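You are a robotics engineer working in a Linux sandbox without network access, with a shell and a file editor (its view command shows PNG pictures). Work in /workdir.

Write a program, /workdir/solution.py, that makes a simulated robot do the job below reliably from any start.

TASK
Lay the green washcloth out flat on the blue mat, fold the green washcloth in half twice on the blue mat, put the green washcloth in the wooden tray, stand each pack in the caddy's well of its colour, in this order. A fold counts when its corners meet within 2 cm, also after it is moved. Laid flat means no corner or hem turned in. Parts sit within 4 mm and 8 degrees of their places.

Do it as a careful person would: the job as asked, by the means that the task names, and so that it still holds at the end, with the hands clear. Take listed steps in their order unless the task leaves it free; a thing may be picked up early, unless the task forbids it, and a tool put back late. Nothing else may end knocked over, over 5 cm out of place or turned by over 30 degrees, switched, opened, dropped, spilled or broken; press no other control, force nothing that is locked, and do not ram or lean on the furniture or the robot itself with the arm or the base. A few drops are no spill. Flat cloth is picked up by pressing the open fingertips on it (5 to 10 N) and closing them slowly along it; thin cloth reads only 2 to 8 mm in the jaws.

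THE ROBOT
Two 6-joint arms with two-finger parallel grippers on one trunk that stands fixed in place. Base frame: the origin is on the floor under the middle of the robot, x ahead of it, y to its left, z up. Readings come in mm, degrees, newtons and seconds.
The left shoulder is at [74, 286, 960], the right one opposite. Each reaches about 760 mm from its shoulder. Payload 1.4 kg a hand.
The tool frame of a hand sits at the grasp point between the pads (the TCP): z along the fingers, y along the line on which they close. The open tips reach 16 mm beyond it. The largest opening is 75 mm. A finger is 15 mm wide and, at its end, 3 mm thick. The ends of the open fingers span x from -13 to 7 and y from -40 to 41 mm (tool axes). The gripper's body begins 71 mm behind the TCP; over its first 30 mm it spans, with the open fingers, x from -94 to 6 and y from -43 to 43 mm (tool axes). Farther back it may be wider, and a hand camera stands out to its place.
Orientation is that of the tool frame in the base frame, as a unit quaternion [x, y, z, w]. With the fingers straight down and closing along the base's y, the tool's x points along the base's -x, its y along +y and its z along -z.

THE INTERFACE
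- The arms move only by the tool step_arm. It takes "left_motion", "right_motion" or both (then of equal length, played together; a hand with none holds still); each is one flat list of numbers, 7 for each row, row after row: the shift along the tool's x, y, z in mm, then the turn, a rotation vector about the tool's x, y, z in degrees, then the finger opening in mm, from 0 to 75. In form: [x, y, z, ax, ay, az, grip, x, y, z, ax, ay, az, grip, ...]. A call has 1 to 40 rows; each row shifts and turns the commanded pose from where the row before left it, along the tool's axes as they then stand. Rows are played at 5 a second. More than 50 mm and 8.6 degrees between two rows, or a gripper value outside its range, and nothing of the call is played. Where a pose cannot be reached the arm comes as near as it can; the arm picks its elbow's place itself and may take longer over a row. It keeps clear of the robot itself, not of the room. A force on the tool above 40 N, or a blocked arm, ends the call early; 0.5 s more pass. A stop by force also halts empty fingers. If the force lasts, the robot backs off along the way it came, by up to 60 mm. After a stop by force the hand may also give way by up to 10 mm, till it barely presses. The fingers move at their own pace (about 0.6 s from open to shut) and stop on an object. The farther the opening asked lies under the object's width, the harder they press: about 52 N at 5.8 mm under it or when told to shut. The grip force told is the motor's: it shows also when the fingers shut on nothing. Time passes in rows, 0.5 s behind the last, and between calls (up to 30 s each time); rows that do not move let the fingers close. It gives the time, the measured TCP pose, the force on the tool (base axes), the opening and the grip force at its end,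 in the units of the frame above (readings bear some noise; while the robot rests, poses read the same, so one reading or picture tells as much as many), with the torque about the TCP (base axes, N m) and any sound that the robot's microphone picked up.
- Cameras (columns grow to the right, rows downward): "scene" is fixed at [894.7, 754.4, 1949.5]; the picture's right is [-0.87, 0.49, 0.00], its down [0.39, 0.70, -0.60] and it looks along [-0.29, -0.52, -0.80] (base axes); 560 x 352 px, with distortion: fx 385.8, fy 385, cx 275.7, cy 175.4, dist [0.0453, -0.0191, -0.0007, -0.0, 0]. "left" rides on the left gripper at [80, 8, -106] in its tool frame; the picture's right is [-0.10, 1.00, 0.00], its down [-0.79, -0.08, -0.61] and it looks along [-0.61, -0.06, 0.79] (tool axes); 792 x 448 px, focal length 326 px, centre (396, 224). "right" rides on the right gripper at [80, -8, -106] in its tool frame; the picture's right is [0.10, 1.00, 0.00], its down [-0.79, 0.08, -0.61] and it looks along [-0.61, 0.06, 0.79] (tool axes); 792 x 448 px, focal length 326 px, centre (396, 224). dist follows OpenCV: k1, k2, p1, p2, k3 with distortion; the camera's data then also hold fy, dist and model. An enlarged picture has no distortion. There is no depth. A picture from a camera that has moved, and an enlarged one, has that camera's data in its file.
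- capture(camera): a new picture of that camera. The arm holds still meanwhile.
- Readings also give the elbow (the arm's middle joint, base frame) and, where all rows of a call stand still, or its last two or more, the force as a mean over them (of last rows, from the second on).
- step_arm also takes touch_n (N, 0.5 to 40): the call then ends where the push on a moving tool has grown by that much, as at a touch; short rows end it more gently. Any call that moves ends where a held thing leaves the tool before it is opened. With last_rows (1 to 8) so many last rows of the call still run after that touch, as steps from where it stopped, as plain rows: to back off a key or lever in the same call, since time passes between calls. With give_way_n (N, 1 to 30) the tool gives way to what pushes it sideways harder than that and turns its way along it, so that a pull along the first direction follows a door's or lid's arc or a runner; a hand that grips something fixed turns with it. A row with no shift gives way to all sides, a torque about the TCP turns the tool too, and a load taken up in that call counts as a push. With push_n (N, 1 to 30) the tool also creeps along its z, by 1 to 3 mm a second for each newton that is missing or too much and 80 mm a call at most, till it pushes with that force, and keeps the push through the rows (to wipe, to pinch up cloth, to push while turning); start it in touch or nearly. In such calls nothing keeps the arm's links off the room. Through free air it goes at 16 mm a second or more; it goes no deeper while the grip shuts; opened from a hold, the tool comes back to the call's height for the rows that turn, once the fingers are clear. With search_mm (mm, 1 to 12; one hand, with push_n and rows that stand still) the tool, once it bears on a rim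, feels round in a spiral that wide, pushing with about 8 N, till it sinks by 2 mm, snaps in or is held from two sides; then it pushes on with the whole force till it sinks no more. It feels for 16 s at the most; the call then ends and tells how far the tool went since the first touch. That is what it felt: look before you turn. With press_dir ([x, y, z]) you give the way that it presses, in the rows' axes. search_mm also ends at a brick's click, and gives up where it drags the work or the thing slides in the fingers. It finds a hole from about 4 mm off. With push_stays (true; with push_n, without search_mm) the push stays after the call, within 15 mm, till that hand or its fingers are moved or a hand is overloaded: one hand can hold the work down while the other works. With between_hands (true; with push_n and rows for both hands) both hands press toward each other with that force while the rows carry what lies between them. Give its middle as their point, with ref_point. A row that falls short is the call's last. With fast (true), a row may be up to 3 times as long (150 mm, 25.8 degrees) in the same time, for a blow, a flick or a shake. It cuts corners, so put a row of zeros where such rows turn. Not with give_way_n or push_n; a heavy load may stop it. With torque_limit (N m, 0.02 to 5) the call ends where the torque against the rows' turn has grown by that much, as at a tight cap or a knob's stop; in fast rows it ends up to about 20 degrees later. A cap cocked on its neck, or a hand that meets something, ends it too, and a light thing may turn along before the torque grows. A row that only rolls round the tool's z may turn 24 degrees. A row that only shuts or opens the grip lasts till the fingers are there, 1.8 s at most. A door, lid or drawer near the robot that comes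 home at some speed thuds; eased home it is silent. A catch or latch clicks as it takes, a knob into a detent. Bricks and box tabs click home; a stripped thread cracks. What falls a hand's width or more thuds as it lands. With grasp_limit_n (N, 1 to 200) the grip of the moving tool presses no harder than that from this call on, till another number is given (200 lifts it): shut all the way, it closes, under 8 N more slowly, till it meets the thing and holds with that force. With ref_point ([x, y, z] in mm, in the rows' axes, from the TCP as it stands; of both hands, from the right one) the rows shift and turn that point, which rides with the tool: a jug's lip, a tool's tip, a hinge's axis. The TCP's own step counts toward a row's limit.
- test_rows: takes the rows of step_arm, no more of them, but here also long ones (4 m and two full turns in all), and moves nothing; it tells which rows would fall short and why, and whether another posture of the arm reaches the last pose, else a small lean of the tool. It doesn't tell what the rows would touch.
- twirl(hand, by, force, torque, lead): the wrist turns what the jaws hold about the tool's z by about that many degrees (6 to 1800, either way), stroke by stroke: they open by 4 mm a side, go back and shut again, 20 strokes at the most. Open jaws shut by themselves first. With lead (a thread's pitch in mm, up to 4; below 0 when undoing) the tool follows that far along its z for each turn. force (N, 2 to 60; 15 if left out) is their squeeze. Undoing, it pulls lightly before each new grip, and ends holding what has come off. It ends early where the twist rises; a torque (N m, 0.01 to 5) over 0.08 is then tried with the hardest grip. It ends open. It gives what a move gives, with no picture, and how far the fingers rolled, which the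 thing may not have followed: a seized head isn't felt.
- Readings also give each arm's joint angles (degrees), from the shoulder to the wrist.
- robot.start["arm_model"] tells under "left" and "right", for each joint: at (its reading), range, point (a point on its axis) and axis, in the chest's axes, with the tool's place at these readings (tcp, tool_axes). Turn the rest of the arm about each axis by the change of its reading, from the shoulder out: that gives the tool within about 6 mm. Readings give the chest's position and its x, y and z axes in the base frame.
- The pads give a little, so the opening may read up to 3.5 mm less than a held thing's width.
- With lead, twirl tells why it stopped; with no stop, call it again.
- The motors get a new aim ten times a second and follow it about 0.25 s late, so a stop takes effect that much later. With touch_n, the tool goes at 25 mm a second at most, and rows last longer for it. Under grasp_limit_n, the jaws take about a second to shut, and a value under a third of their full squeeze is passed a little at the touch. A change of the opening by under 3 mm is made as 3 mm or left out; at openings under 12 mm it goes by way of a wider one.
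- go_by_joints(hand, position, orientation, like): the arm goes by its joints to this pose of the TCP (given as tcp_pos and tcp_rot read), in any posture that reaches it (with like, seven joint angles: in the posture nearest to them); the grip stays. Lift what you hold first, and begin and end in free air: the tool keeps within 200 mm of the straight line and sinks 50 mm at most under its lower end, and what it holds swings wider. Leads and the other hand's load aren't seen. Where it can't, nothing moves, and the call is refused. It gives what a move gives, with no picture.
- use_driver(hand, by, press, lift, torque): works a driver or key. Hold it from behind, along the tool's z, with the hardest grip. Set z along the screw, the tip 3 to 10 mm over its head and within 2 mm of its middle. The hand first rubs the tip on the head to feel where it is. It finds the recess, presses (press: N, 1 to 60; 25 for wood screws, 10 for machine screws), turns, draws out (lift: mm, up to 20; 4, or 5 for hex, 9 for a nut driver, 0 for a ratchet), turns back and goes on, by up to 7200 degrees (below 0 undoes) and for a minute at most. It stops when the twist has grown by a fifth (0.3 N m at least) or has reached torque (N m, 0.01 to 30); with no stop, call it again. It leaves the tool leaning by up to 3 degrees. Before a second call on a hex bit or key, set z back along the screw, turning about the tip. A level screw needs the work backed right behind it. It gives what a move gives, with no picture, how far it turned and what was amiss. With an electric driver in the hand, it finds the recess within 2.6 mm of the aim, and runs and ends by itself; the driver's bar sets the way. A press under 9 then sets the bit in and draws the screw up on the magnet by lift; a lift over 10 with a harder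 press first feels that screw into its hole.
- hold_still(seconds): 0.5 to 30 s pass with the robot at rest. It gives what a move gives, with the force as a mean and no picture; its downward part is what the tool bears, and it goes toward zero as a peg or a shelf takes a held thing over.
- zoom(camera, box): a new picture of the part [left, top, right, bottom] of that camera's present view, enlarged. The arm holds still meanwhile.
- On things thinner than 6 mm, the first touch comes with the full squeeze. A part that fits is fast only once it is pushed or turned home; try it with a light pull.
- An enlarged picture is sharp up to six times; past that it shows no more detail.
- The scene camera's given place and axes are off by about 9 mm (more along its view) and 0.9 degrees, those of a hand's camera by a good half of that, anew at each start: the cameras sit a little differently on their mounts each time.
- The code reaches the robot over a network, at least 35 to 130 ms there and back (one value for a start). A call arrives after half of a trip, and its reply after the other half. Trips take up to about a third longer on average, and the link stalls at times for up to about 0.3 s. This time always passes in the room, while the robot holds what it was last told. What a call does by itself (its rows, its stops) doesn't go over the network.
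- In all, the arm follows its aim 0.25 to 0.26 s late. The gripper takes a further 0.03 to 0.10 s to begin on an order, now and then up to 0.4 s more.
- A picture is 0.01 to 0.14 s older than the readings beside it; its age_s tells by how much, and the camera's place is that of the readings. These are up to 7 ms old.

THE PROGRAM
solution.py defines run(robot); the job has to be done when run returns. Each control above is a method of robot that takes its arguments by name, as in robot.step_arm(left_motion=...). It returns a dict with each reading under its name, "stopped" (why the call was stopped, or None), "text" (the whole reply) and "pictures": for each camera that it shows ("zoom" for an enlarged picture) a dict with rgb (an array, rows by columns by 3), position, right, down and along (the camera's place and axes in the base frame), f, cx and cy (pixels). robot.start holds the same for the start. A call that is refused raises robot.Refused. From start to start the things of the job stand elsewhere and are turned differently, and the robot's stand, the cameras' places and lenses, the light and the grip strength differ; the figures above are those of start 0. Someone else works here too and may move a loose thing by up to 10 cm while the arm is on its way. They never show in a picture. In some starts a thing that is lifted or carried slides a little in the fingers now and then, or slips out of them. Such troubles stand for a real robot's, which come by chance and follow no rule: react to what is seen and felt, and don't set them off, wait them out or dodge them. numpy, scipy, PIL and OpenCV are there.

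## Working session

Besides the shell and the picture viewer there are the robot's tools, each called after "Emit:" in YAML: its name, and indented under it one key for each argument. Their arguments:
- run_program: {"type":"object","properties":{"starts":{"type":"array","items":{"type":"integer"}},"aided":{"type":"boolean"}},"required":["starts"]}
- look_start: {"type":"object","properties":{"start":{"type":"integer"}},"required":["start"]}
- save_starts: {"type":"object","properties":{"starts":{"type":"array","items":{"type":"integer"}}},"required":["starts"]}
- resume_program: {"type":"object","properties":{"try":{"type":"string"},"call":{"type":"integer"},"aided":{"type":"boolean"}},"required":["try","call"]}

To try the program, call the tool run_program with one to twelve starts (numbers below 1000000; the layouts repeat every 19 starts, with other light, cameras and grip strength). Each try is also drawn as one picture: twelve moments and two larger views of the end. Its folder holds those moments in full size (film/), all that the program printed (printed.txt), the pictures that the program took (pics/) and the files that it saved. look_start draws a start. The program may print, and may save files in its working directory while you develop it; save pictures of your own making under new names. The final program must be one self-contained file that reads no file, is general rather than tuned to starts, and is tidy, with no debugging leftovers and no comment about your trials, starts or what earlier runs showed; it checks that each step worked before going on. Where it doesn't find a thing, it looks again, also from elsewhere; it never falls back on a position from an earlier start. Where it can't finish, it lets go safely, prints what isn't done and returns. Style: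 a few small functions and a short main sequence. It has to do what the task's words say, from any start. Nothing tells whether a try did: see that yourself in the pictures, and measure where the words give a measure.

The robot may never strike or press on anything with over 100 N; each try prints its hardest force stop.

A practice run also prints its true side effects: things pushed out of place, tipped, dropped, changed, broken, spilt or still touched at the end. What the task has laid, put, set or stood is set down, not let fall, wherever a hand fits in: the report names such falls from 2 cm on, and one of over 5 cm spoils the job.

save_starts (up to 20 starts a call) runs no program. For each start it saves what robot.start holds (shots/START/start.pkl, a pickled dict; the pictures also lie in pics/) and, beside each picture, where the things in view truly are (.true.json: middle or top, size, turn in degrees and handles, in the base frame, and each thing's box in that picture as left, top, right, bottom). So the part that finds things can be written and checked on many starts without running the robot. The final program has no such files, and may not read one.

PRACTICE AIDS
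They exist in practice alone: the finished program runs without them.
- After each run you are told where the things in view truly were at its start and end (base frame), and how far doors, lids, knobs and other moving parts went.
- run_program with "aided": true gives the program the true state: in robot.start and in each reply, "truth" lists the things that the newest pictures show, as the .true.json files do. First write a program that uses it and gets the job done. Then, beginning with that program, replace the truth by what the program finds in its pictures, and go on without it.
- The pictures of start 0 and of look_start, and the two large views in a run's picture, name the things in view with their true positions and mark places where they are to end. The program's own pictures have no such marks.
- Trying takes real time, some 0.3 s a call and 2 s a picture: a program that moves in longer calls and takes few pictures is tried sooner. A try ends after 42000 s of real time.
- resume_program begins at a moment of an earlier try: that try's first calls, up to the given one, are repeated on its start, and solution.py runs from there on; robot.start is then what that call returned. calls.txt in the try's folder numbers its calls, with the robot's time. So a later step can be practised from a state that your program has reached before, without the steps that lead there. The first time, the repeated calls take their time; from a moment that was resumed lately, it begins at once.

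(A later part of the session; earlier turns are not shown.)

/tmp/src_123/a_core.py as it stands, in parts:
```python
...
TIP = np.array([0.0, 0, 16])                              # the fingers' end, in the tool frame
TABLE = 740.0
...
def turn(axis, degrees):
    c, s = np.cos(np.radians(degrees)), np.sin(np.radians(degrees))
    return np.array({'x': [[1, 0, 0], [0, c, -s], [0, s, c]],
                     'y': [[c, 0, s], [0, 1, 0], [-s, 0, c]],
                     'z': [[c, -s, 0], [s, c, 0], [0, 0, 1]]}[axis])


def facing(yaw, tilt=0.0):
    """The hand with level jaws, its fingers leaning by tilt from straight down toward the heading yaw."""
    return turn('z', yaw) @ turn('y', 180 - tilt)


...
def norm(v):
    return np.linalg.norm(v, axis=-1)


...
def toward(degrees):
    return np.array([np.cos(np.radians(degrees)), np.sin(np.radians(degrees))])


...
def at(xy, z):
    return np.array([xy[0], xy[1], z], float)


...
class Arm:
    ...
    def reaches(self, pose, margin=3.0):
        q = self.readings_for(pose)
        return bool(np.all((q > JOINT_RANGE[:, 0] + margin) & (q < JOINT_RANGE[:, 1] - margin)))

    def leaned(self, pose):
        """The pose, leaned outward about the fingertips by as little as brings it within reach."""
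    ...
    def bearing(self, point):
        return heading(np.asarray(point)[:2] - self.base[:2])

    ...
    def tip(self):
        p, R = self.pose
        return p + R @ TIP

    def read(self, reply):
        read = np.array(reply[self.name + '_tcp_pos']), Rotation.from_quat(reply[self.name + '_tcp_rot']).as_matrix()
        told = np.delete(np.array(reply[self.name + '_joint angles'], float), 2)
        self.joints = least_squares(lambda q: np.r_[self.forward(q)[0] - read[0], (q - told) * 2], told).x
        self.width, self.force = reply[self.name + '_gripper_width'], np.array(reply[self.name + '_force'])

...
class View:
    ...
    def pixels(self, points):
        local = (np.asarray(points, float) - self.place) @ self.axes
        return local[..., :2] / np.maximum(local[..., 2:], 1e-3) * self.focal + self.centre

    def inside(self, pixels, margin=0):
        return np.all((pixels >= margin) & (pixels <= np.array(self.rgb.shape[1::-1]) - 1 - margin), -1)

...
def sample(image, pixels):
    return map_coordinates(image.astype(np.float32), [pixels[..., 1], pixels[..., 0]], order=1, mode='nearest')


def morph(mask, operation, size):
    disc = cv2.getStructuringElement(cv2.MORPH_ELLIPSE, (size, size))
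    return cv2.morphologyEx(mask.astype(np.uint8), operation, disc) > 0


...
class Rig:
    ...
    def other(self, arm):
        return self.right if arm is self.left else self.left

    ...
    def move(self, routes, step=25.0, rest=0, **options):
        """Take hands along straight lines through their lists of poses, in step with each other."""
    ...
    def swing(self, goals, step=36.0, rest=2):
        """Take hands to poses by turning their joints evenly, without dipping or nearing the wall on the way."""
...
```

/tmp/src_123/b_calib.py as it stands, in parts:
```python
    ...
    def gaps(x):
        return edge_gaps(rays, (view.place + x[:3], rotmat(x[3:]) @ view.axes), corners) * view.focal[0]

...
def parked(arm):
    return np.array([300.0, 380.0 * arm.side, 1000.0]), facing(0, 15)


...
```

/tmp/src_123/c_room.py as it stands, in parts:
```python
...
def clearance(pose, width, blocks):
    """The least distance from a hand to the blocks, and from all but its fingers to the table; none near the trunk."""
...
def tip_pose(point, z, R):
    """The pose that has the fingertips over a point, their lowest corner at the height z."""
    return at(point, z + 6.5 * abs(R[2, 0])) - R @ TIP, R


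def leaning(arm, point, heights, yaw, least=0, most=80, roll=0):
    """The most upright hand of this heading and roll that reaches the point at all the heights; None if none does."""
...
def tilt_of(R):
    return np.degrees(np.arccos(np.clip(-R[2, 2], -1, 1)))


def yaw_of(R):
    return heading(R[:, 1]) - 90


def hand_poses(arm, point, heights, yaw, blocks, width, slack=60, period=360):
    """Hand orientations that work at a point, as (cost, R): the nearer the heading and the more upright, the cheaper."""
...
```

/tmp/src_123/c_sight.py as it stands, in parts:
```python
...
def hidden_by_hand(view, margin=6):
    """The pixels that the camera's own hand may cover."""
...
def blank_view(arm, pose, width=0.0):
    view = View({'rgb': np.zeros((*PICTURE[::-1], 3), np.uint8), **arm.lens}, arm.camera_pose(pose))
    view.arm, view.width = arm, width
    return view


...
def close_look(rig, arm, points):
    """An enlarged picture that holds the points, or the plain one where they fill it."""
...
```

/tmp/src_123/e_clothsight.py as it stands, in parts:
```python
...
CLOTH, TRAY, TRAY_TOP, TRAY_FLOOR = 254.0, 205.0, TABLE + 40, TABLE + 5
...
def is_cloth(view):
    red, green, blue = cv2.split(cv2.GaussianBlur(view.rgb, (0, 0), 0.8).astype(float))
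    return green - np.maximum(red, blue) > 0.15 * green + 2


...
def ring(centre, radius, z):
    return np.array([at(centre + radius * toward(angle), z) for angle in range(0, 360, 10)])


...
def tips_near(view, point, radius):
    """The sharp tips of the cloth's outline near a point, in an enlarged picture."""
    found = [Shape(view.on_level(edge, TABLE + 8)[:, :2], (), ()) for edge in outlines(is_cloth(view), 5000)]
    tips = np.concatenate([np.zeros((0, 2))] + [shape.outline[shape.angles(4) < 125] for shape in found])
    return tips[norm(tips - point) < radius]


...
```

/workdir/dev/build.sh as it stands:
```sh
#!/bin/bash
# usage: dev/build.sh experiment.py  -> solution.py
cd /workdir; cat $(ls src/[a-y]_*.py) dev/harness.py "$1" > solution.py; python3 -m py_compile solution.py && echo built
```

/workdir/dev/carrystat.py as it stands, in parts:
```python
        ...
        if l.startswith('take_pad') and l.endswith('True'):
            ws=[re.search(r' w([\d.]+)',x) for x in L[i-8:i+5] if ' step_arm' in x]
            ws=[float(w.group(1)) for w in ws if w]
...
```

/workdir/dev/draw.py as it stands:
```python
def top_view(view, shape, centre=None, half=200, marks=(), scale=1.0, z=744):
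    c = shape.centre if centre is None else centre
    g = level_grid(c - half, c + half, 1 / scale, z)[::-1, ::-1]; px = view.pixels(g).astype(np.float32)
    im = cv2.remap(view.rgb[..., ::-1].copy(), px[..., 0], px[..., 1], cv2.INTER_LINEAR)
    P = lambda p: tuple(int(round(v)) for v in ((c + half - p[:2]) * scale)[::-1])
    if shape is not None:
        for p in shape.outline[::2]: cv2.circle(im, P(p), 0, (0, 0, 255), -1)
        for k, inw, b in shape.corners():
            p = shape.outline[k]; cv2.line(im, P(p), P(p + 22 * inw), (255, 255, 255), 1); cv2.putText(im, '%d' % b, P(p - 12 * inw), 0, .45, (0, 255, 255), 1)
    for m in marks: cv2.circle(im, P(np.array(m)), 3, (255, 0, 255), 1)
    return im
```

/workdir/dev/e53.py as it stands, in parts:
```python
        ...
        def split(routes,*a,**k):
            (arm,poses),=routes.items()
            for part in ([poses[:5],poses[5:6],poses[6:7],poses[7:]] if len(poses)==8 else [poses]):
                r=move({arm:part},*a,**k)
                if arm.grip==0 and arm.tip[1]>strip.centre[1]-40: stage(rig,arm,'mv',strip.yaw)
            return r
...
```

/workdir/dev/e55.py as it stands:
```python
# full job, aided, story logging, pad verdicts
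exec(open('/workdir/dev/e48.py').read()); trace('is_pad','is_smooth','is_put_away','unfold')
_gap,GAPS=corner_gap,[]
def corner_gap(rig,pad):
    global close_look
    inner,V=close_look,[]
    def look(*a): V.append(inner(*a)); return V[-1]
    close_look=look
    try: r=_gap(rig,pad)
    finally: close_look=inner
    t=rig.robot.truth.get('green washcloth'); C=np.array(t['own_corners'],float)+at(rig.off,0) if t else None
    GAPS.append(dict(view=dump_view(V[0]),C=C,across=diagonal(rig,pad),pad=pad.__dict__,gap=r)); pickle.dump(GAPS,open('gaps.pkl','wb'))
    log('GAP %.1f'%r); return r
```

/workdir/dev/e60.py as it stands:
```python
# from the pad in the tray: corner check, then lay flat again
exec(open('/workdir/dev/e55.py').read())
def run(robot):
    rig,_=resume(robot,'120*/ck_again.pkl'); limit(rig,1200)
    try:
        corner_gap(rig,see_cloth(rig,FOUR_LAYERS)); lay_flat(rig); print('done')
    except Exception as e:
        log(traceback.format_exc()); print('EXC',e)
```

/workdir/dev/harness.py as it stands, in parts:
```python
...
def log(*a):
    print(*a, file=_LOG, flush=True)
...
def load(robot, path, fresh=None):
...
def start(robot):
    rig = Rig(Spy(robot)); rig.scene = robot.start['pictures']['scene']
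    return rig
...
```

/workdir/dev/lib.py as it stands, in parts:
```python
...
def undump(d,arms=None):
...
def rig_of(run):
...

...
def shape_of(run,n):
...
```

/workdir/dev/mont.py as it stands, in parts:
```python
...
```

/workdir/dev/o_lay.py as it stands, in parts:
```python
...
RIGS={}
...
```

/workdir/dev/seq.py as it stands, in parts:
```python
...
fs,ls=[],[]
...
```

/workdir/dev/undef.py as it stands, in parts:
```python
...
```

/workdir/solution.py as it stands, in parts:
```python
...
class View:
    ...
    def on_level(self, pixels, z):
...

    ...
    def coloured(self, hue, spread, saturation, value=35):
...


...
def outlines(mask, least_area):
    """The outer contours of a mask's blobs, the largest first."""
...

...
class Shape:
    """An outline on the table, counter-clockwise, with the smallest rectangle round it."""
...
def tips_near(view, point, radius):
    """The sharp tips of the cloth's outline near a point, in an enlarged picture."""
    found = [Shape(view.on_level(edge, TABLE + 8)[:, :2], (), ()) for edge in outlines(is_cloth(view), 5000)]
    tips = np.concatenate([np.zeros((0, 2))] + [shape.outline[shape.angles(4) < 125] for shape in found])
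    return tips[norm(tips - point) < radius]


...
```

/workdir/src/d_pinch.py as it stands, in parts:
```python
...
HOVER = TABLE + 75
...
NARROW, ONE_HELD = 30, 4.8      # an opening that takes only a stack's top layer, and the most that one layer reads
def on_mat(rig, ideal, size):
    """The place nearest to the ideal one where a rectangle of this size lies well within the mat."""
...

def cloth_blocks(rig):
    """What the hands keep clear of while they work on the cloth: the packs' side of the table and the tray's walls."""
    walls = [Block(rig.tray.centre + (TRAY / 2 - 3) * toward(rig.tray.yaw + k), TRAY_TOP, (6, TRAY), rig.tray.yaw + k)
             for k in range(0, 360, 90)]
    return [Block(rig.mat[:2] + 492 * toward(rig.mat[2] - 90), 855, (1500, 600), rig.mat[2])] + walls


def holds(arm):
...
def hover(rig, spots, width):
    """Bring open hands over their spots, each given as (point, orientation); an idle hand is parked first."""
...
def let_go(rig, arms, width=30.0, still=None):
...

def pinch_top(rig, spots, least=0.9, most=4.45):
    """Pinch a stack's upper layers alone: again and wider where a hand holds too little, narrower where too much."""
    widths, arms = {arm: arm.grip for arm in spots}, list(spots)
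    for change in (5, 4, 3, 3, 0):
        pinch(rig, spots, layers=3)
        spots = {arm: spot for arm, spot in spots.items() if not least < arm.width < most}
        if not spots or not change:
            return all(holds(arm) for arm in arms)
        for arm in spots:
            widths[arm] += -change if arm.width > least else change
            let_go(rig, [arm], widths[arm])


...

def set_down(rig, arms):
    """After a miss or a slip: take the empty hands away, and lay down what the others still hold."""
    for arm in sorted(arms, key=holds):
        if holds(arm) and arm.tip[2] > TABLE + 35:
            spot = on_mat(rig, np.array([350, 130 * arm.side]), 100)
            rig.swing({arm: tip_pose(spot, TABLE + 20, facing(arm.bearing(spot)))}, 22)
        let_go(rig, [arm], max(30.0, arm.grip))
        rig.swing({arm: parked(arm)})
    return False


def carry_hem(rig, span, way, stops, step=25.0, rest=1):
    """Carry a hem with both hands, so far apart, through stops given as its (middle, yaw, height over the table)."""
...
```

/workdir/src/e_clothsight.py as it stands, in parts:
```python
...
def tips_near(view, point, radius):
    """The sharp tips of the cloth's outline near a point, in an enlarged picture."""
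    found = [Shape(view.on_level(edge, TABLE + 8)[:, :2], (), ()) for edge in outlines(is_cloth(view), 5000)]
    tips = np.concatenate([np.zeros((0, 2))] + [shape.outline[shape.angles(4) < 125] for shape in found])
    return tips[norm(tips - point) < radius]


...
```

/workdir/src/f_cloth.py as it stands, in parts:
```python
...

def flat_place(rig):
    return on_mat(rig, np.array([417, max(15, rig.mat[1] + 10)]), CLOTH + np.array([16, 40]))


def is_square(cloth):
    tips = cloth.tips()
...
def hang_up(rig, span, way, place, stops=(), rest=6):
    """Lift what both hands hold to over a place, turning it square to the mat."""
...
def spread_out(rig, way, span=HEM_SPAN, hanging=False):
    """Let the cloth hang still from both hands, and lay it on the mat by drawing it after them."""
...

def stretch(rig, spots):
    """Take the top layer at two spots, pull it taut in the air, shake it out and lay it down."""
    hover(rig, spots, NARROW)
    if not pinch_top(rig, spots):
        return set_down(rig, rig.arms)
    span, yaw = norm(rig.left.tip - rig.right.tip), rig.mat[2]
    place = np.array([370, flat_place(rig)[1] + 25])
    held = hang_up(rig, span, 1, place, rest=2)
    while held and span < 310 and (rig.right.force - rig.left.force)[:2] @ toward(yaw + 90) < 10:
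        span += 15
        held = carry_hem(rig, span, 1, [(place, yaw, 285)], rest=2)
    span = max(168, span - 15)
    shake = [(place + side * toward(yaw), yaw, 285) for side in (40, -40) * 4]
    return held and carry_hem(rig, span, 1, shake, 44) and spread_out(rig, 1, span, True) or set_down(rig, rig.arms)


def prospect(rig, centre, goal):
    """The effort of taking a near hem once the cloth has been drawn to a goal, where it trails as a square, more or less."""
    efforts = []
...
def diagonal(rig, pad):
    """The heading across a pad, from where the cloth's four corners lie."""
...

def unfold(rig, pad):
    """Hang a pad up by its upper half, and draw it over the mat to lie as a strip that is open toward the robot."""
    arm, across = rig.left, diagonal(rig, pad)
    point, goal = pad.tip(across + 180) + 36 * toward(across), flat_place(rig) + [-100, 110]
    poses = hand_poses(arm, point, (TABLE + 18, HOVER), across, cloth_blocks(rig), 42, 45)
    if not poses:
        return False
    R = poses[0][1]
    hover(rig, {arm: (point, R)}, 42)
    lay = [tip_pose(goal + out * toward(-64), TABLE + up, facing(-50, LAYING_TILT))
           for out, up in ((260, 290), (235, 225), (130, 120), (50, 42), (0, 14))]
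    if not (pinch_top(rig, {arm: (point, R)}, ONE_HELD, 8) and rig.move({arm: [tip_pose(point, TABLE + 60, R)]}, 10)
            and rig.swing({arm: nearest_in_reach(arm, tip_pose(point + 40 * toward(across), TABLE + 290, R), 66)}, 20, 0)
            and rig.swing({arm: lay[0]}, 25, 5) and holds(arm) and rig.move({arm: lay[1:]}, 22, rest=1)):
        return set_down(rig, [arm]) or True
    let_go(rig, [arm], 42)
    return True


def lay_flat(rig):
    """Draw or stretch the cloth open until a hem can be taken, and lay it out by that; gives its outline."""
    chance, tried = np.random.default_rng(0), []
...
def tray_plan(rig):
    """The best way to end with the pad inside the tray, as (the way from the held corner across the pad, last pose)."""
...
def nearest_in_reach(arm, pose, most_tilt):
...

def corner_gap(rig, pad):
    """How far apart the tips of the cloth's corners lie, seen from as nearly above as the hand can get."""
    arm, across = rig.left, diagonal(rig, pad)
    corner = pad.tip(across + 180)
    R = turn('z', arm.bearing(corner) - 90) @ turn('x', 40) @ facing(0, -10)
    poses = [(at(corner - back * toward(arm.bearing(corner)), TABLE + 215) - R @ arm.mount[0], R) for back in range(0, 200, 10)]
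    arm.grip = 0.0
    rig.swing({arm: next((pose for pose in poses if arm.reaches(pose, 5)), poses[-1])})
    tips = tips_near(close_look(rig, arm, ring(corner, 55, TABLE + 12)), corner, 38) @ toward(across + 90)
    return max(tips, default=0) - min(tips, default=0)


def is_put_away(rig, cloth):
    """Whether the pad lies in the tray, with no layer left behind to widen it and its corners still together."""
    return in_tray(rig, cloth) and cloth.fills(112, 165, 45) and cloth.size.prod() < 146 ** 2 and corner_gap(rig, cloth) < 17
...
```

View /tmp/a.png

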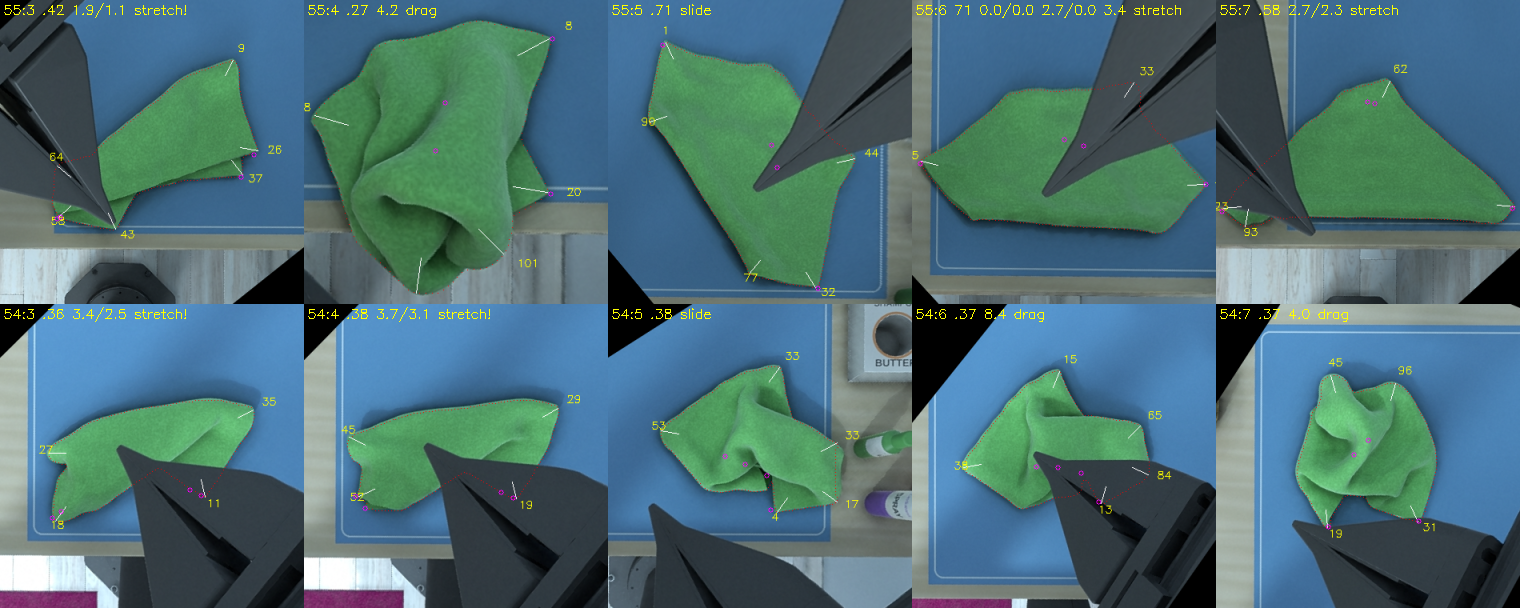

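```bash
cd /workdir && awk '/^SEE 3 /{f=1} /^SEE 5 /{f=0} f' runs/125_start54/log.txt | grep -v "capture\|^pinch" | sed 's/ rt=[0-9.]*//; s/step_arm//; s/, /,/g' | cut -c1-230 | awk '/^PINCH/{c=6} /^SEE/{print substr($0,1,90)} c-->0'; cat > dev/o_unf.py <<'E'
exec(open('/workdir/dev/lib.py').read())
import re
for r in sorted(glob.glob('runs/109*')+glob.glob('runs/118*')+glob.glob('runs/120*')+glob.glob('runs/092_start44'),key=lambda r:int(r.split('start')[1])%19):
    L=open(r+'/log.txt').read().split('\n'); 
    ks=[i for i,l in enumerate(L) if l.startswith('into_tray') and 'True' in l]
    if not ks: continue
    n=int(next(l for l in L[ks[0]:] if l.startswith('SEE')).split()[1]); pad,C=shape_of(r,n); rig=rig_of(r); arm=rig.left
    across=diagonal(rig,pad); tip=pad.tip(across+180); out=[]
    for yaw in (45,-45):
      for along in (60,45):
        point=tip+34*toward(across-45)+along*toward(across+45); best=None
        for off in (0,-15,15,-30,30):
            R=leaning(arm,point,(TABLE+20,HOVER),across+yaw+off)
            if R is not None and clearance(tip_pose(point,TABLE+20,R),42,cloth_blocks(rig))>7: best=(off,round(tilt_of(R))); break
        out.append(best)
    print(int(r.split('start')[1])%19,r[5:],'across %.0f'%across,out)
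E
python3 dev/o_unf.py
```

```text
SEE 3 S([364.8,30.1] [123.0,269.7] yaw 10.0 a 0.36 u 0) views 2 lack 56.3 fill 0.698 [[323
PINCH [('l',30,3.4),('r',30,2.5)]
  #226 t=405.6  16  l:[322.3,117.6,805.6] F[0.4,0.5,-0.9] w3.4 r:[409.0,-53.3,805.4] F[-0.3,-1.2,-0.7] w0.0 stopped in row 3 (right hand): the held thing left the tool; the commanded pose is now the measured one
  #227 t=407.4  5  r:[409.2,-53.7,804.8] F[0.0,0.9,-0.3] w30.1
  #228 t=409.0  5  r:[410.1,-54.7,866.5] F[-0.3,0.1,-0.6] w30.1
  #229 t=409.9 go_by_joints  {'hand': 'right','position': [412.3127921041701,-53.32922452217643,877.0118382700346],'orientation': [-0.3246531100880075,0.9450259581852747,0.01949454693060423,0.03385644851661406]}
  #230 t=413.7  16  r:[306.7,-384.8,999.7] F[0.1,1.0,-0.8] w30.1
SEE 4 S([368.9,34.8] [123.2,266.7] yaw 6.4 a 0.38 u 0) views 2 lack 49.9 fill 0.747 [[324,
PINCH [('l',30,3.7),('r',30,3.1)]
  #249 t=454.9  16  l:[377.4,129.1,1030.0] F[1.0,-0.9,0.8] w3.7 r:[371.5,-54.0,1028.9] F[0.0,-0.6,-0.3] w2.8
  #250 t=456.3  4  l:[377.4,133.5,1031.6] F[-0.8,-0.6,-0.5] w3.7 r:[373.7,-56.8,1029.8] F[-0.7,0.2,-0.6] w2.8
  #251 t=457.7  4  l:[378.8,135.9,1032.6] F[0.3,-2.7,0.0] w3.7 r:[375.8,-58.9,1030.6] F[-0.3,1.9,-0.7] w2.8
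  #252 t=459.2  4  l:[377.1,138.1,1033.9] F[-1.4,-3.0,-1.3] w3.7 r:[377.7,-60.0,1030.7] F[-0.2,1.1,0.1] w2.8
  #253 t=460.6  4  l:[380.1,140.7,1034.6] F[0.0,-4.6,-0.6] w3.7 r:[380.9,-61.3,1032.6] F[1.4,5.4,-0.4] w2.8
0 118_start57 across 4 [None, None, None, None]
1 118_start58 across 28 [(-15, 27), (-15, 27), (0, 18), (0, 18)]
2 109_start40 across -41 [(0, 33), (0, 30), None, (30, 54)]
2 120_start59 across -37 [(0, 33), (0, 30), (30, 54), (30, 45)]
3 118_start41 across 28 [None, (-30, 54), (0, 48), (0, 48)]
3 120_start60 across 24 [(-30, 54), (-30, 51), (0, 51), (0, 48)]
4 118_start42 across -40 [(0, 30), (0, 27), None, (30, 51)]
4 120_start61 across -30 [(0, 30), (0, 27), (30, 39), (15, 51)]
5 120_start62 across 24 [(0, 27), (0, 24), (0, 18), (0, 15)]
6 092_start44 across 44 [(-30, 30), (-30, 33), (0, 21), (0, 21)]
7 118_start45 across -35 [(0, 36), (0, 33), None, (30, 54)]
8 118_start46 across 10 [None, (-30, 48), (15, 51), (0, 54)]
9 118_start47 across 15 [None, None, (0, 48), (0, 45)]
10 118_start48 across 17 [(-15, 36), (-15, 36), (0, 27), (0, 27)]
11 118_start49 across 27 [(0, 0), (0, 0), (0, 3), (0, 3)]
12 109_start31 across 23 [(-15, 51), (-15, 51), (0, 33), (0, 33)]
12 118_start50 across 33 [(-30, 45), (-30, 45), (0, 33), (0, 33)]
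13 109_start32 across 42 [(0, 0), (0, 0), (0, 0), (0, 0)]
13 118_start51 across 44 [(0, 0), (0, 0), (0, 0), (0, 0)]
14 109_start33 across -3 [(-15, 45), (0, 48), (15, 54), (15, 51)]
14 120_start52 across -8 [(-15, 45), (0, 48), (30, 48), (15, 54)]
15 118_start53 across 33 [(0, 6), (0, 3), (0, 9), (0, 9)]
16 109_start35 across 49 [(-30, 39), (-30, 39), (0, 24), (0, 24)]
16 120_start54 across 37 [(-15, 45), (-15, 48), (0, 24), (0, 24)]
17 109_start36 across 12 [None, None, (15, 51), (0, 54)]
17 120_start55 across 13 [None, None, (0, 54), (0, 51)]
18 109_start37 across 19 [(0, 0), (0, 0), (0, 6), (0, 6)]
18 120_start56 across 21 [(0, 3), (0, 0), (0, 9), (0, 6)]
```

```bash
cd /workdir && cat > dev/o_str.py <<'E'
import glob,re,sys
for r in sorted(r for p in sys.argv[1:] for r in glob.glob('runs/'+p)):
    L=open(r+'/log.txt').read().split('\n')
    for i,l in enumerate(L):
        if l.startswith('stretch') and 'True' not in l.split('->')[1]:
            j=max(k for k in range(i) if L[k].startswith('pinch_top')); out=[]
            for m in L[j+1:i]:
                g=re.search(r'step_arm (\d+) +l:\[(.*?)\] F\[(.*?)\] w(\S+) r:\[(.*?)\] F\[(.*?)\] w(\S+)(.*)',m)
                if g: a,b=eval(g[2]),eval(g[5]); out.append('%s:z%.0f d%.0f F%.0f w%s/%s%s'%(g[1],a[2]-740,((a[0]-b[0])**2+(a[1]-b[1])**2)**.5,eval(g[6])[1]-eval(g[3])[1],g[4],g[7],g[8][:32]))
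            print(r[5:],' | '.join(out[:1]+out[1:][-3:]))
E
python3 dev/o_str.py '120*' '124*' '125*' '109*' '118*'
```

```text
109_start34 16:z284 d185 F-0 w4.8/2.6 stops so far: 1 | 4:z289 d205 F9 w4.8/2.6 stops so far: 1 | 4:z290 d209 F10 w4.8/2.6 stops so far: 1 | 4:z291 d211 F14 w4.9/2.6 stops so far: 1
120_start54 21:z152 d280 F-0 w0.0/3.1 stopped in row 9 (left hand): t
120_start54 16:z290 d181 F1 w4.3/3.7 | 4:z294 d199 F7 w4.3/3.7 | 4:z295 d202 F10 w4.3/3.7 | 4:z295 d205 F15 w4.3/3.7
120_start59 17:z285 d168 F-1 w3.6/4.5 | 31:z293 d225 F13 w3.6/4.5 | 20:z226 d230 F6 w3.6/4.3 | 21:z26 d220 F7 w3.6/4.3
120_start59 16:z287 d177 F2 w3.8/3.4 | 4:z292 d197 F9 w3.8/3.4 | 4:z292 d200 F10 w3.8/3.4 | 4:z294 d202 F13 w3.8/3.4
120_start61 18:z285 d144 F-2 w3.5/2.7 | 4:z290 d225 F10 w3.5/2.7 | 4:z290 d228 F10 w3.5/2.7 | 4:z290 d231 F14 w3.5/2.7
124_start55 17:z282 d214 F0 w0.0/0.8
125_start54 16:z66 d192 F-2 w3.4/0.0 stopped in row 3 (right hand): 
125_start54 16:z290 d183 F0 w3.7/2.8 | 4:z295 d202 F10 w3.7/2.8 | 4:z295 d204 F9 w3.7/2.8 | 4:z296 d208 F13 w3.7/2.8
```

```bash
cd /workdir && cat > dev/o_reach.py <<'E'
exec(open('/workdir/dev/lib.py').read())
rig=rig_of('runs/120_start54')
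for arm,y in ((rig.left,130),(rig.left,170),(rig.left,200),(rig.left,30),(rig.right,-60),(rig.right,-120),(rig.right,-200),(rig.right,-250)):
    out=[]
    for x in range(250,620,30):
        try: out.append('%3.0f'%tilt_of(arm.leaned(tip_pose(np.array([x,y]),TABLE+285,facing(-10*arm.side)))[1]))
        except GiveUp: out.append('  -')
    print(arm.name[0],'%4d'%y,*out)
print('      ',*['%3d'%x for x in range(250,620,30)])
E
python3 dev/o_reach.py; awk '/^SEE 4 /{f=1} /^SEE 5 /{f=0} f' runs/125_start54/log.txt | grep -v "capture\|^pinch" | sed 's/ rt=[0-9.]*//; s/step_arm//; s/, /,/g' | cut -c1-150 | tail -22
```

```text
l  130   1   2   3   5   7   9  12  16  20  25  31  36  41
l  170   1   2   2   4   6   8  11  14  18  23  29  34  39
l  200   1   1   2   3   5   8  10  13  17  21  28  32  38
l   30   5   5   8   9  12  15  18  23  28  32  38  42  48
r  -60   3   4   5   8  10  12  16  19  24  30  35  40  45
r -120   1   2   3   5   7   9  12  16  19  25  30  36  41
r -200   1   1   2   3   5   7   9  12  16  20  26  32  37
r -250   2   1   1   2   4   6   8  11  15  19  25  31  36
       250 280 310 340 370 400 430 460 490 520 550 580 610
PINCH [('l',30,3.7),('r',30,3.1)]
  #249 t=454.9  16  l:[377.4,129.1,1030.0] F[1.0,-0.9,0.8] w3.7 r:[371.5,-54.0,1028.9] F[0.0,-0.6,-0.3] w2.8
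  #250 t=456.3  4  l:[377.4,133.5,1031.6] F[-0.8,-0.6,-0.5] w3.7 r:[373.7,-56.8,1029.8] F[-0.7,0.2,-0.6] w2.8
  #251 t=457.7  4  l:[378.8,135.9,1032.6] F[0.3,-2.7,0.0] w3.7 r:[375.8,-58.9,1030.6] F[-0.3,1.9,-0.7] w2.8
  #252 t=459.2  4  l:[377.1,138.1,1033.9] F[-1.4,-3.0,-1.3] w3.7 r:[377.7,-60.0,1030.7] F[-0.2,1.1,0.1] w2.8
  #253 t=460.6  4  l:[380.1,140.7,1034.6] F[0.0,-4.6,-0.6] w3.7 r:[380.9,-61.3,1032.6] F[1.4,5.4,-0.4] w2.8
  #254 t=462.0  4  l:[378.4,142.4,1034.8] F[-1.5,-5.4,-0.9] w3.7 r:[380.5,-62.0,1035.2] F[-1.7,3.5,-2.0] w2.8
  #255 t=463.4  4  l:[381.1,144.6,1036.0] F[-1.6,-6.5,-1.1] w3.7 r:[382.9,-63.0,1034.0] F[0.4,6.9,-0.3] w2.8
  #256 t=464.3 go_by_joints  {'hand': 'left','position': [381.12326274519876,144.57416998187068,1036.0096904880004],'orientation': [0.0854323553708237
  #257 t=467.9  15  l:[397.0,49.0,820.4] F[-0.5,-7.3,14.3] w3.7
  #258 t=469.7  5  l:[359.9,118.3,776.8] F[1.2,-0.4,0.5] w30.4
  #259 t=471.8  7  l:[359.8,118.6,868.2] F[0.1,1.1,-0.1] w30.4
  #260 t=472.6 go_by_joints  {'hand': 'left','position': [361.4954238112685,115.98206532584608,874.3113776958699],'orientation': [0.2653051318518497,0
  #261 t=475.6  12  l:[311.9,377.3,1002.4] F[-0.5,-0.6,-0.4] w30.4
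  #262 t=476.5 go_by_joints  {'hand': 'right','position': [382.8909439942288,-62.98831639911723,1033.9868907922764],'orientation': [-0.104216452461230
  #263 t=480.1  15  r:[355.6,-120.0,779.6] F[-0.7,-0.6,2.9] w2.8
  #264 t=482.1  5  r:[355.2,-120.0,779.4] F[-0.4,0.2,1.0] w29.4
  #265 t=484.1  7  r:[354.6,-123.9,865.0] F[0.7,-0.1,-0.3] w29.4
  #266 t=487.2  12  r:[307.9,-384.6,999.8] F[-1.5,1.1,-1.4] w29.4
set_down ((left right)) -> False
stretch ({left:([377.0,138.3] R(-0,0)) right:([412.1,-63.1] R(20,0))}) -> False
  #268 t=493.9  29  l:[307.3,9.3,975.5] F[-0.5,1.1,-0.2] w0.0 r:[305.6,-385.7,1000.2] F[0.0,0.1,-1.4] w29.4
```

```bash
cd /workdir && cat > dev/ed.py <<'E'
def sub(path,a,b):
    path='/workdir/src/'+[f for f in __import__('os').listdir('/workdir/src') if f.startswith(path)][0]
    s=open(path).read(); assert s.count(a)==1,(path,a,s.count(a)); open(path,'w').write(s.replace(a,b))
def setdef(path,name,new):
    import re
    path='/workdir/src/'+[f for f in __import__('os').listdir('/workdir/src') if f.startswith(path)][0]
    s=open(path).read(); m=re.search(r'^def %s\(.*?(?=\n\n\n|\n*\Z)'%name,s,re.S|re.M); assert m,name
    open(path,'w').write(s[:m.start()]+new.strip('\n')+s[m.end():])
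E
python3 - <<'E'
exec(open('/workdir/dev/ed.py').read())
sub('d_',"least=0.9, most=4.45","least=2.1, most=4.45")
setdef('d_','set_down','''
def set_down(rig, arms):
    """After a miss or a slip: take the hands away, the last one that holds the cloth by way of the mat."""
    for arm in sorted(arms, key=holds):
        if holds(arm) and not holds(rig.other(arm)) and arm.tip[2] > TABLE + 35:
            spot = flat_place(rig) + [-20, 30 * arm.side]
            rig.swing({arm: tip_pose(spot, TABLE + 20, facing(arm.bearing(spot)))}, 22)
        let_go(rig, [arm], max(30.0, arm.grip))
        rig.swing({arm: parked(arm)})
    return False
''')
sub('f_','''def flat_place(rig):
    return on_mat(rig, np.array([417, max(15, rig.mat[1] + 10)]), CLOTH + np.array([16, 40]))


''','')
sub('d_','''def cloth_blocks(rig):''','''def flat_place(rig):
    return on_mat(rig, np.array([417, max(15, rig.mat[1] + 10)]), CLOTH + np.array([16, 40]))


def cloth_blocks(rig):''')
setdef('f_','stretch','''
def stretch(rig, spots):
    """Take the top layer at two spots, pull it taut in the air, shake it out and lay it down."""
    def apart():
        return norm(rig.left.tip - rig.right.tip)

    hover(rig, spots, NARROW)
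    if not pinch_top(rig, spots):
        return set_down(rig, rig.arms)
    span, yaw, place = apart(), rig.mat[2], flat_place(rig) + [-40, 25]
    held = hang_up(rig, span, 1, place, rest=2)
    while held and span < min(310, apart() + 26):       # the soft arms stay behind once the cloth is taut
        span += 15
        held = carry_hem(rig, span, 1, [(place, yaw, 285)], rest=2)
    span = max(168, apart())
    shake = [(place + side * toward(yaw), yaw, 285) for side in (40, -40) * 4]
    return held and carry_hem(rig, span, 1, shake, 44) and spread_out(rig, 1, span, True) or set_down(rig, rig.arms)
''')
setdef('f_','unfold','''
def unfold(rig, pad):
    """Hang a pad up by the end of its upper half, and draw it over the mat to lie as a strip, open toward the robot."""
    arm, across, plans = rig.left, diagonal(rig, pad), []
    for along, askew in itertools.product((62, 45, 28), (0, 90)):
        point = pad.tip(across + 180) + 34 * toward(across - 45) + along * toward(across + 45)
        poses = hand_poses(arm, point, (TABLE + 20, HOVER), across + 45 - askew, cloth_blocks(rig), 42, 45)
        plans += [(cost - along + askew / 6, point, R) for cost, R in poses]
    if not plans:
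        return False
    _, point, R = min(plans, key=lambda plan: plan[0])
    hover(rig, {arm: (point, R)}, 42)
    last = facing(yaw_of(R) - across - 45, min(tilt_of(R), 36))
    lay = [tip_pose(flat_place(rig) + [-25, 105 - out], TABLE + up, last) for out, up in ((245, 270), (220, 205), (45, 38), (0, 14))]
    if (pinch_top(rig, {arm: (point, R)}, ONE_HELD, 8.3) and rig.move({arm: [tip_pose(point, TABLE + 60, R)]}, 10)
            and rig.swing({arm: nearest_in_reach(arm, tip_pose(point + 40 * toward(across - 45), TABLE + 280, R), 66)}, 20, 0)
            and rig.swing({arm: lay[0]}, 25, 5) and holds(arm)):
        rig.move({arm: lay[1:]}, 22, rest=1)
    set_down(rig, [arm])
    return True
''')
setdef('f_','corner_gap','''
def corner_gap(rig, pad):
    """How far apart the tips of the cloth's corners lie, seen from as nearly above as the hand can get."""
    arm, across = rig.left, diagonal(rig, pad)
    corner, arm.grip = pad.tip(across + 180), 0.0
    for back, tilt in itertools.product(range(0, 200, 10), (-30, -20)):
        R = turn('z', arm.bearing(corner) - 90) @ turn('x', 32) @ facing(0, tilt)
        pose = at(corner - back * toward(arm.bearing(corner)), TABLE + 215) - R @ arm.mount[0], R
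        if arm.reaches(pose, 5):
            break
    rig.swing({arm: pose})
    tips = tips_near(close_look(rig, arm, ring(corner, 55, TABLE + 12)), corner, 38) @ toward(across + 90)
    return max(tips, default=0) - min(tips, default=0)
''')
sub('e_',"    return tips[norm(tips - point) < radius]","    return tips[(norm(tips - point) < radius) & view.inside(view.pixels(np.insert(tips, 2, TABLE + 8, 1)), 15)]")
E
cat > dev/o_steep.py <<'E'
exec(open('/workdir/dev/lib.py').read())
from o_lay import RIGS
for k,r in sorted(RIGS.items()):
    rig=rig_of(r); arm=rig.left; p=tray_plan(rig); corner=(p[1][0]+p[1][1]@TIP)[:2]-22*p[0]
    for back, tilt in itertools.product(range(0, 200, 10), (-30, -20)):
        R = turn('z', arm.bearing(corner) - 90) @ turn('x', 32) @ facing(0, tilt)
        pose = at(corner - back * toward(arm.bearing(corner)), TABLE + 215) - R @ arm.mount[0], R
        if arm.reaches(pose, 5): break
    v=blank_view(arm,pose); px=v.pixels(ring(corner,38,752)); print(k,back,tilt,px.min(0).round(),px.max(0).round(),'hid %.2f'%sample(hidden_by_hand(v,10),px).mean(),'clear %.0f'%clearance(pose,0,cloth_blocks(rig)))
E
python3 dev/o_steep.py
```

```text
0 100 -20 [316.  66.] [418. 182.] hid 0.06 clear 48
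1 0 -30 [124. 122.] [284. 262.] hid 0.00 clear 51
2 0 -20 [112.  54.] [281. 205.] hid 0.00 clear 62
3 70 -20 [258.  48.] [384. 184.] hid 0.00 clear 47
4 0 -30 [127. 116.] [287. 256.] hid 0.00 clear 49
5 0 -30 [118. 125.] [284. 269.] hid 0.00 clear 59
6 0 -30 [125. 123.] [293. 270.] hid 0.00 clear 51
7 20 -20 [154.  54.] [309. 199.] hid 0.00 clear 62
8 60 -20 [242.  55.] [369. 188.] hid 0.00 clear 47
9 70 -20 [256.  36.] [384. 176.] hid 0.00 clear 47
10 0 -30 [109. 137.] [277. 280.] hid 0.00 clear 57
11 0 -30 [129. 126.] [293. 270.] hid 0.00 clear 47
12 10 -20 [121.  52.] [289. 204.] hid 0.00 clear 49
13 0 -30 [125. 130.] [285. 269.] hid 0.00 clear 47
14 40 -20 [204.  66.] [343. 204.] hid 0.00 clear 62
15 0 -30 [116. 122.] [283. 267.] hid 0.00 clear 50
16 0 -30 [148. 125.] [302. 262.] hid 0.00 clear 47
17 90 -20 [296.  65.] [403. 185.] hid 0.00 clear 47
18 0 -30 [113. 129.] [283. 275.] hid 0.00 clear 57
```

```bash
cd /workdir && python3 - <<'E'
exec(open('/workdir/dev/ed.py').read())
setdef('f_','corner_gap','''
def corner_gap(rig, pad):
    """How far apart the tips of the cloth's corners lie, seen from as nearly above as the hand can get."""
    arm, across = rig.left, diagonal(rig, pad)
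    corner, arm.grip = pad.tip(across + 180), 0.0
    R = turn('z', arm.bearing(corner) - 90) @ turn('x', 32) @ facing(0, -21)
    poses = [(at(corner - back * toward(arm.bearing(corner)), TABLE + 215) - R @ arm.mount[0], R) for back in range(0, 200, 10)]
    rig.swing({arm: next((pose for pose in poses if arm.reaches(pose, 5)), poses[-1])})
    tips = tips_near(close_look(rig, arm, ring(corner, 55, TABLE + 12)), corner, 38) @ toward(across + 90)
    return max(tips, default=0) - min(tips, default=0)
''')
E
sed -i 's/limit(rig,1200)/limit(rig,600)/' dev/e60.py; dev/build.sh dev/e60.py && python3 dev/undef.py
```

```text
built
undefined: set()
unused: []
```

Emit:
resume_program:
  try: "120_start55"
  call: 194
  aided: true

```text
start 55: the program ran to its end; ended at 502 s after 76 calls; force stops 0; side effects: none; picture: runs/126_start55/film.png
truly, at the start (base frame, mm): green washcloth middle [439.0, 270.0, 754.0], its own corners [[523.0, 257.0, 750.0], [484.0, 188.0, 744.0], [343.0, 147.0, 743.0], [364.0, 400.0, 743.0]], 54% lying open; blue mat top [528.0, -100.0, 741.0], turned -90.0 degrees; towel basket top [761.0, 214.0, 745.0], turned -120.0 degrees; baby shampoo bottle middle [407.0, -476.0, 795.0], turned 48.0 degrees; hair rinse bottle middle [475.0, -429.0, 790.0], turned -8.0 degrees; curl spray can middle [423.0, -338.0, 792.0], turned 132.0 degrees; hair butter jar middle [352.0, -406.0, 767.0], turned -1.0 degrees; scalp oil bottle middle [318.0, -312.0, 775.0], turned 162.0 degrees; hair foam bottle middle [349.0, -549.0, 782.0], turned -160.0 degrees; white hair wash caddy middle [588.0, -410.0, 755.0], turned -90.0 degrees
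truly, at the end (base frame, mm): green washcloth middle [456.0, -55.0, 744.0], its own corners [[585.0, -181.0, 746.0], [329.0, -188.0, 744.0], [323.0, 66.0, 746.0], [580.0, 78.0, 744.0]], 100% lying open; blue mat top [528.0, -100.0, 741.0], turned -90.0 degrees; towel basket top [761.0, 214.0, 745.0], turned -120.0 degrees; baby shampoo bottle middle [407.0, -476.0, 795.0], turned 48.0 degrees; hair rinse bottle middle [475.0, -429.0, 790.0], turned -8.0 degrees; curl spray can middle [423.0, -338.0, 792.0], turned 132.0 degrees; hair butter jar middle [352.0, -406.0, 767.0], turned -1.0 degrees; scalp oil bottle middle [318.0, -312.0, 775.0], turned 162.0 degrees; hair foam bottle middle [349.0, -549.0, 782.0], turned -160.0 degrees; white hair wash caddy middle [588.0, -410.0, 755.0], turned -90.0 degrees
done
```

Emit:
resume_program:
  try: "120_start54"
  call: 183
  aided: true

```text
start 54: the program ran to its end; ended at 545 s after 114 calls; force stops 0; side effects: none; picture: runs/127_start54/film.png
truly, at the start (base frame, mm): green washcloth middle [380.0, 353.0, 755.0], its own corners [[462.0, 366.0, 768.0], [461.0, 292.0, 743.0], [399.0, 230.0, 744.0], [268.0, 425.0, 744.0]], 46% lying open; blue mat top [478.0, 0.0, 741.0], turned -90.0 degrees; towel basket top [656.0, 335.0, 745.0], turned -91.0 degrees; baby shampoo bottle middle [414.0, -330.0, 795.0], turned 126.0 degrees; hair rinse bottle middle [488.0, -473.0, 790.0], turned -93.0 degrees; curl spray can middle [316.0, -247.0, 792.0], turned 177.0 degrees; hair butter jar middle [385.0, -432.0, 767.0], turned 98.0 degrees; scalp oil bottle middle [385.0, -230.0, 775.0], turned -68.0 degrees; hair foam bottle middle [333.0, -312.0, 782.0], turned 85.0 degrees; white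 hair wash caddy middle [538.0, -310.0, 755.0], turned -90.0 degrees
truly, at the end (base frame, mm): green washcloth middle [419.0, 13.0, 744.0], its own corners [[547.0, -109.0, 745.0], [292.0, -115.0, 747.0], [295.0, 143.0, 744.0], [550.0, 135.0, 744.0]], 98% lying open; blue mat top [478.0, 0.0, 741.0], turned -90.0 degrees; towel basket top [656.0, 335.0, 745.0], turned -91.0 degrees; baby shampoo bottle middle [414.0, -330.0, 795.0], turned 126.0 degrees; hair rinse bottle middle [488.0, -473.0, 790.0], turned -93.0 degrees; curl spray can middle [316.0, -247.0, 792.0], turned 177.0 degrees; hair butter jar middle [385.0, -432.0, 767.0], turned 98.0 degrees; scalp oil bottle middle [385.0, -230.0, 775.0], turned -68.0 degrees; hair foam bottle middle [333.0, -312.0, 782.0], turned 85.0 degrees; white hair wash caddy middle [538.0, -310.0, 755.0], turned -90.0 degrees
done
```

```bash
cd /workdir; python3 dev/story.py '126*' '127*'; python3 dev/seq.py /tmp/a.png 5 0.7 126_55:3-4 127_54:3-5; python3 dev/o_gap.py '126*' '127*'; python3 -c "
import cv2,numpy as np
a,b=cv2.imread('/tmp/a.png'),cv2.imread('/tmp/b.png'); w=max(a.shape[1],b.shape[1]); cv2.imwrite('/tmp/a.png',np.vstack([cv2.copyMakeBorder(i,0,0,0,w-i.shape[1],0) for i in (a,b)]))"
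```

```text
126_start55 1:.29 sp28 GAP 28.4 2:.34 sp28 (l42>4.9) UNFOLD 3:.50 (l30>4.9 r30>0.0) (l25>4.2 r35>3.4) SPREAD_OUT STRETCH 4:1.02
127_start54 1:.25 sp24 GAP 32.4 2:.29 sp24 (l42>7.4) UNFOLD 3:.52 (l30>5.3 r30>3.1) (l25>4.7) (l21>3.7) SPREAD_OUT STRETCH 4:.70 (l48>3.7 r48>3.7) SPREAD_OUT 5:1.01
```

View /tmp/a.png

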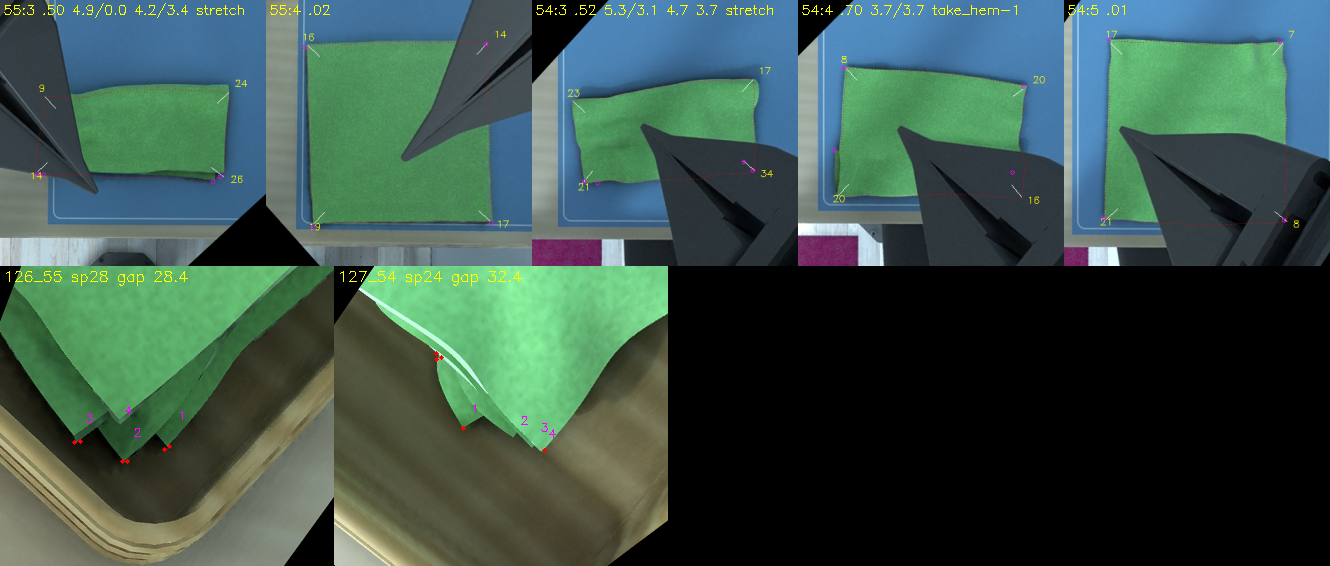

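```bash
cd /workdir && python3 - <<'E'
exec(open('/workdir/dev/lib.py').read())
g=pickle.load(open('runs/127_start54/gaps.pkl','rb'))[0]; v=undump(g['view']); m=is_cloth(v); c=morph(m,cv2.MORPH_CLOSE,25)&~m
px=v.rgb[c]; print(len(px)); print(np.percentile(px,[10,50,90],axis=0)); print(v.rgb[c][::len(px)//12].tolist()); print(np.percentile(v.rgb[~m&~c&(v.rgb[...,1]>200)],[10,50,90],axis=0), v.focal)
E
```

```text
1100
[[186.9 252.  217. ]
 [196.  255.  226. ]
 [209.  255.  238. ]]
[[192, 255, 220], [65, 75, 51], [202, 255, 232], [203, 255, 233], [197, 253, 229], [195, 253, 225], [193, 255, 224], [61, 91, 72], [201, 255, 230], [198, 255, 228], [193, 255, 225], [203, 255, 234], [62, 68, 44]]
[[194. 202. 162.]
 [227. 223. 184.]
 [242. 238. 194.]] [629.9 629.9]
```

```bash
cd /workdir && python3 - <<'E'
exec(open('/workdir/dev/ed.py').read())
sub('e_',"    found = [Shape(view.on_level(edge, TABLE + 8)[:, :2], (), ()) for edge in outlines(is_cloth(view), 5000)]",
"""    cloth = is_cloth(view) | view.coloured(72, 14, 20, 235)     # hems may glint
    found = [Shape(view.on_level(edge, TABLE + 8)[:, :2], (), ()) for edge in outlines(cloth, 5000)]""")
E
python3 dev/o_gap.py '127*'; python3 - <<'E'
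exec(open('/workdir/dev/lib.py').read())
g=pickle.load(open('/workdir/runs/127_start54/gaps.pkl','rb'))[0]; v=undump(g['view']); pad=Shape.__new__(Shape); pad.__dict__.update(g['pad']); print(np.ptp(tips_near(v,pad.tip(g['across']+180),38)@toward(g['across']+90)))
E
cp -r src /tmp/src_127; cat src/[a-y]_*.py > solution.py; python3 dev/undef.py
```

```text
24.22910529028664
undefined: set()
unused: []
```

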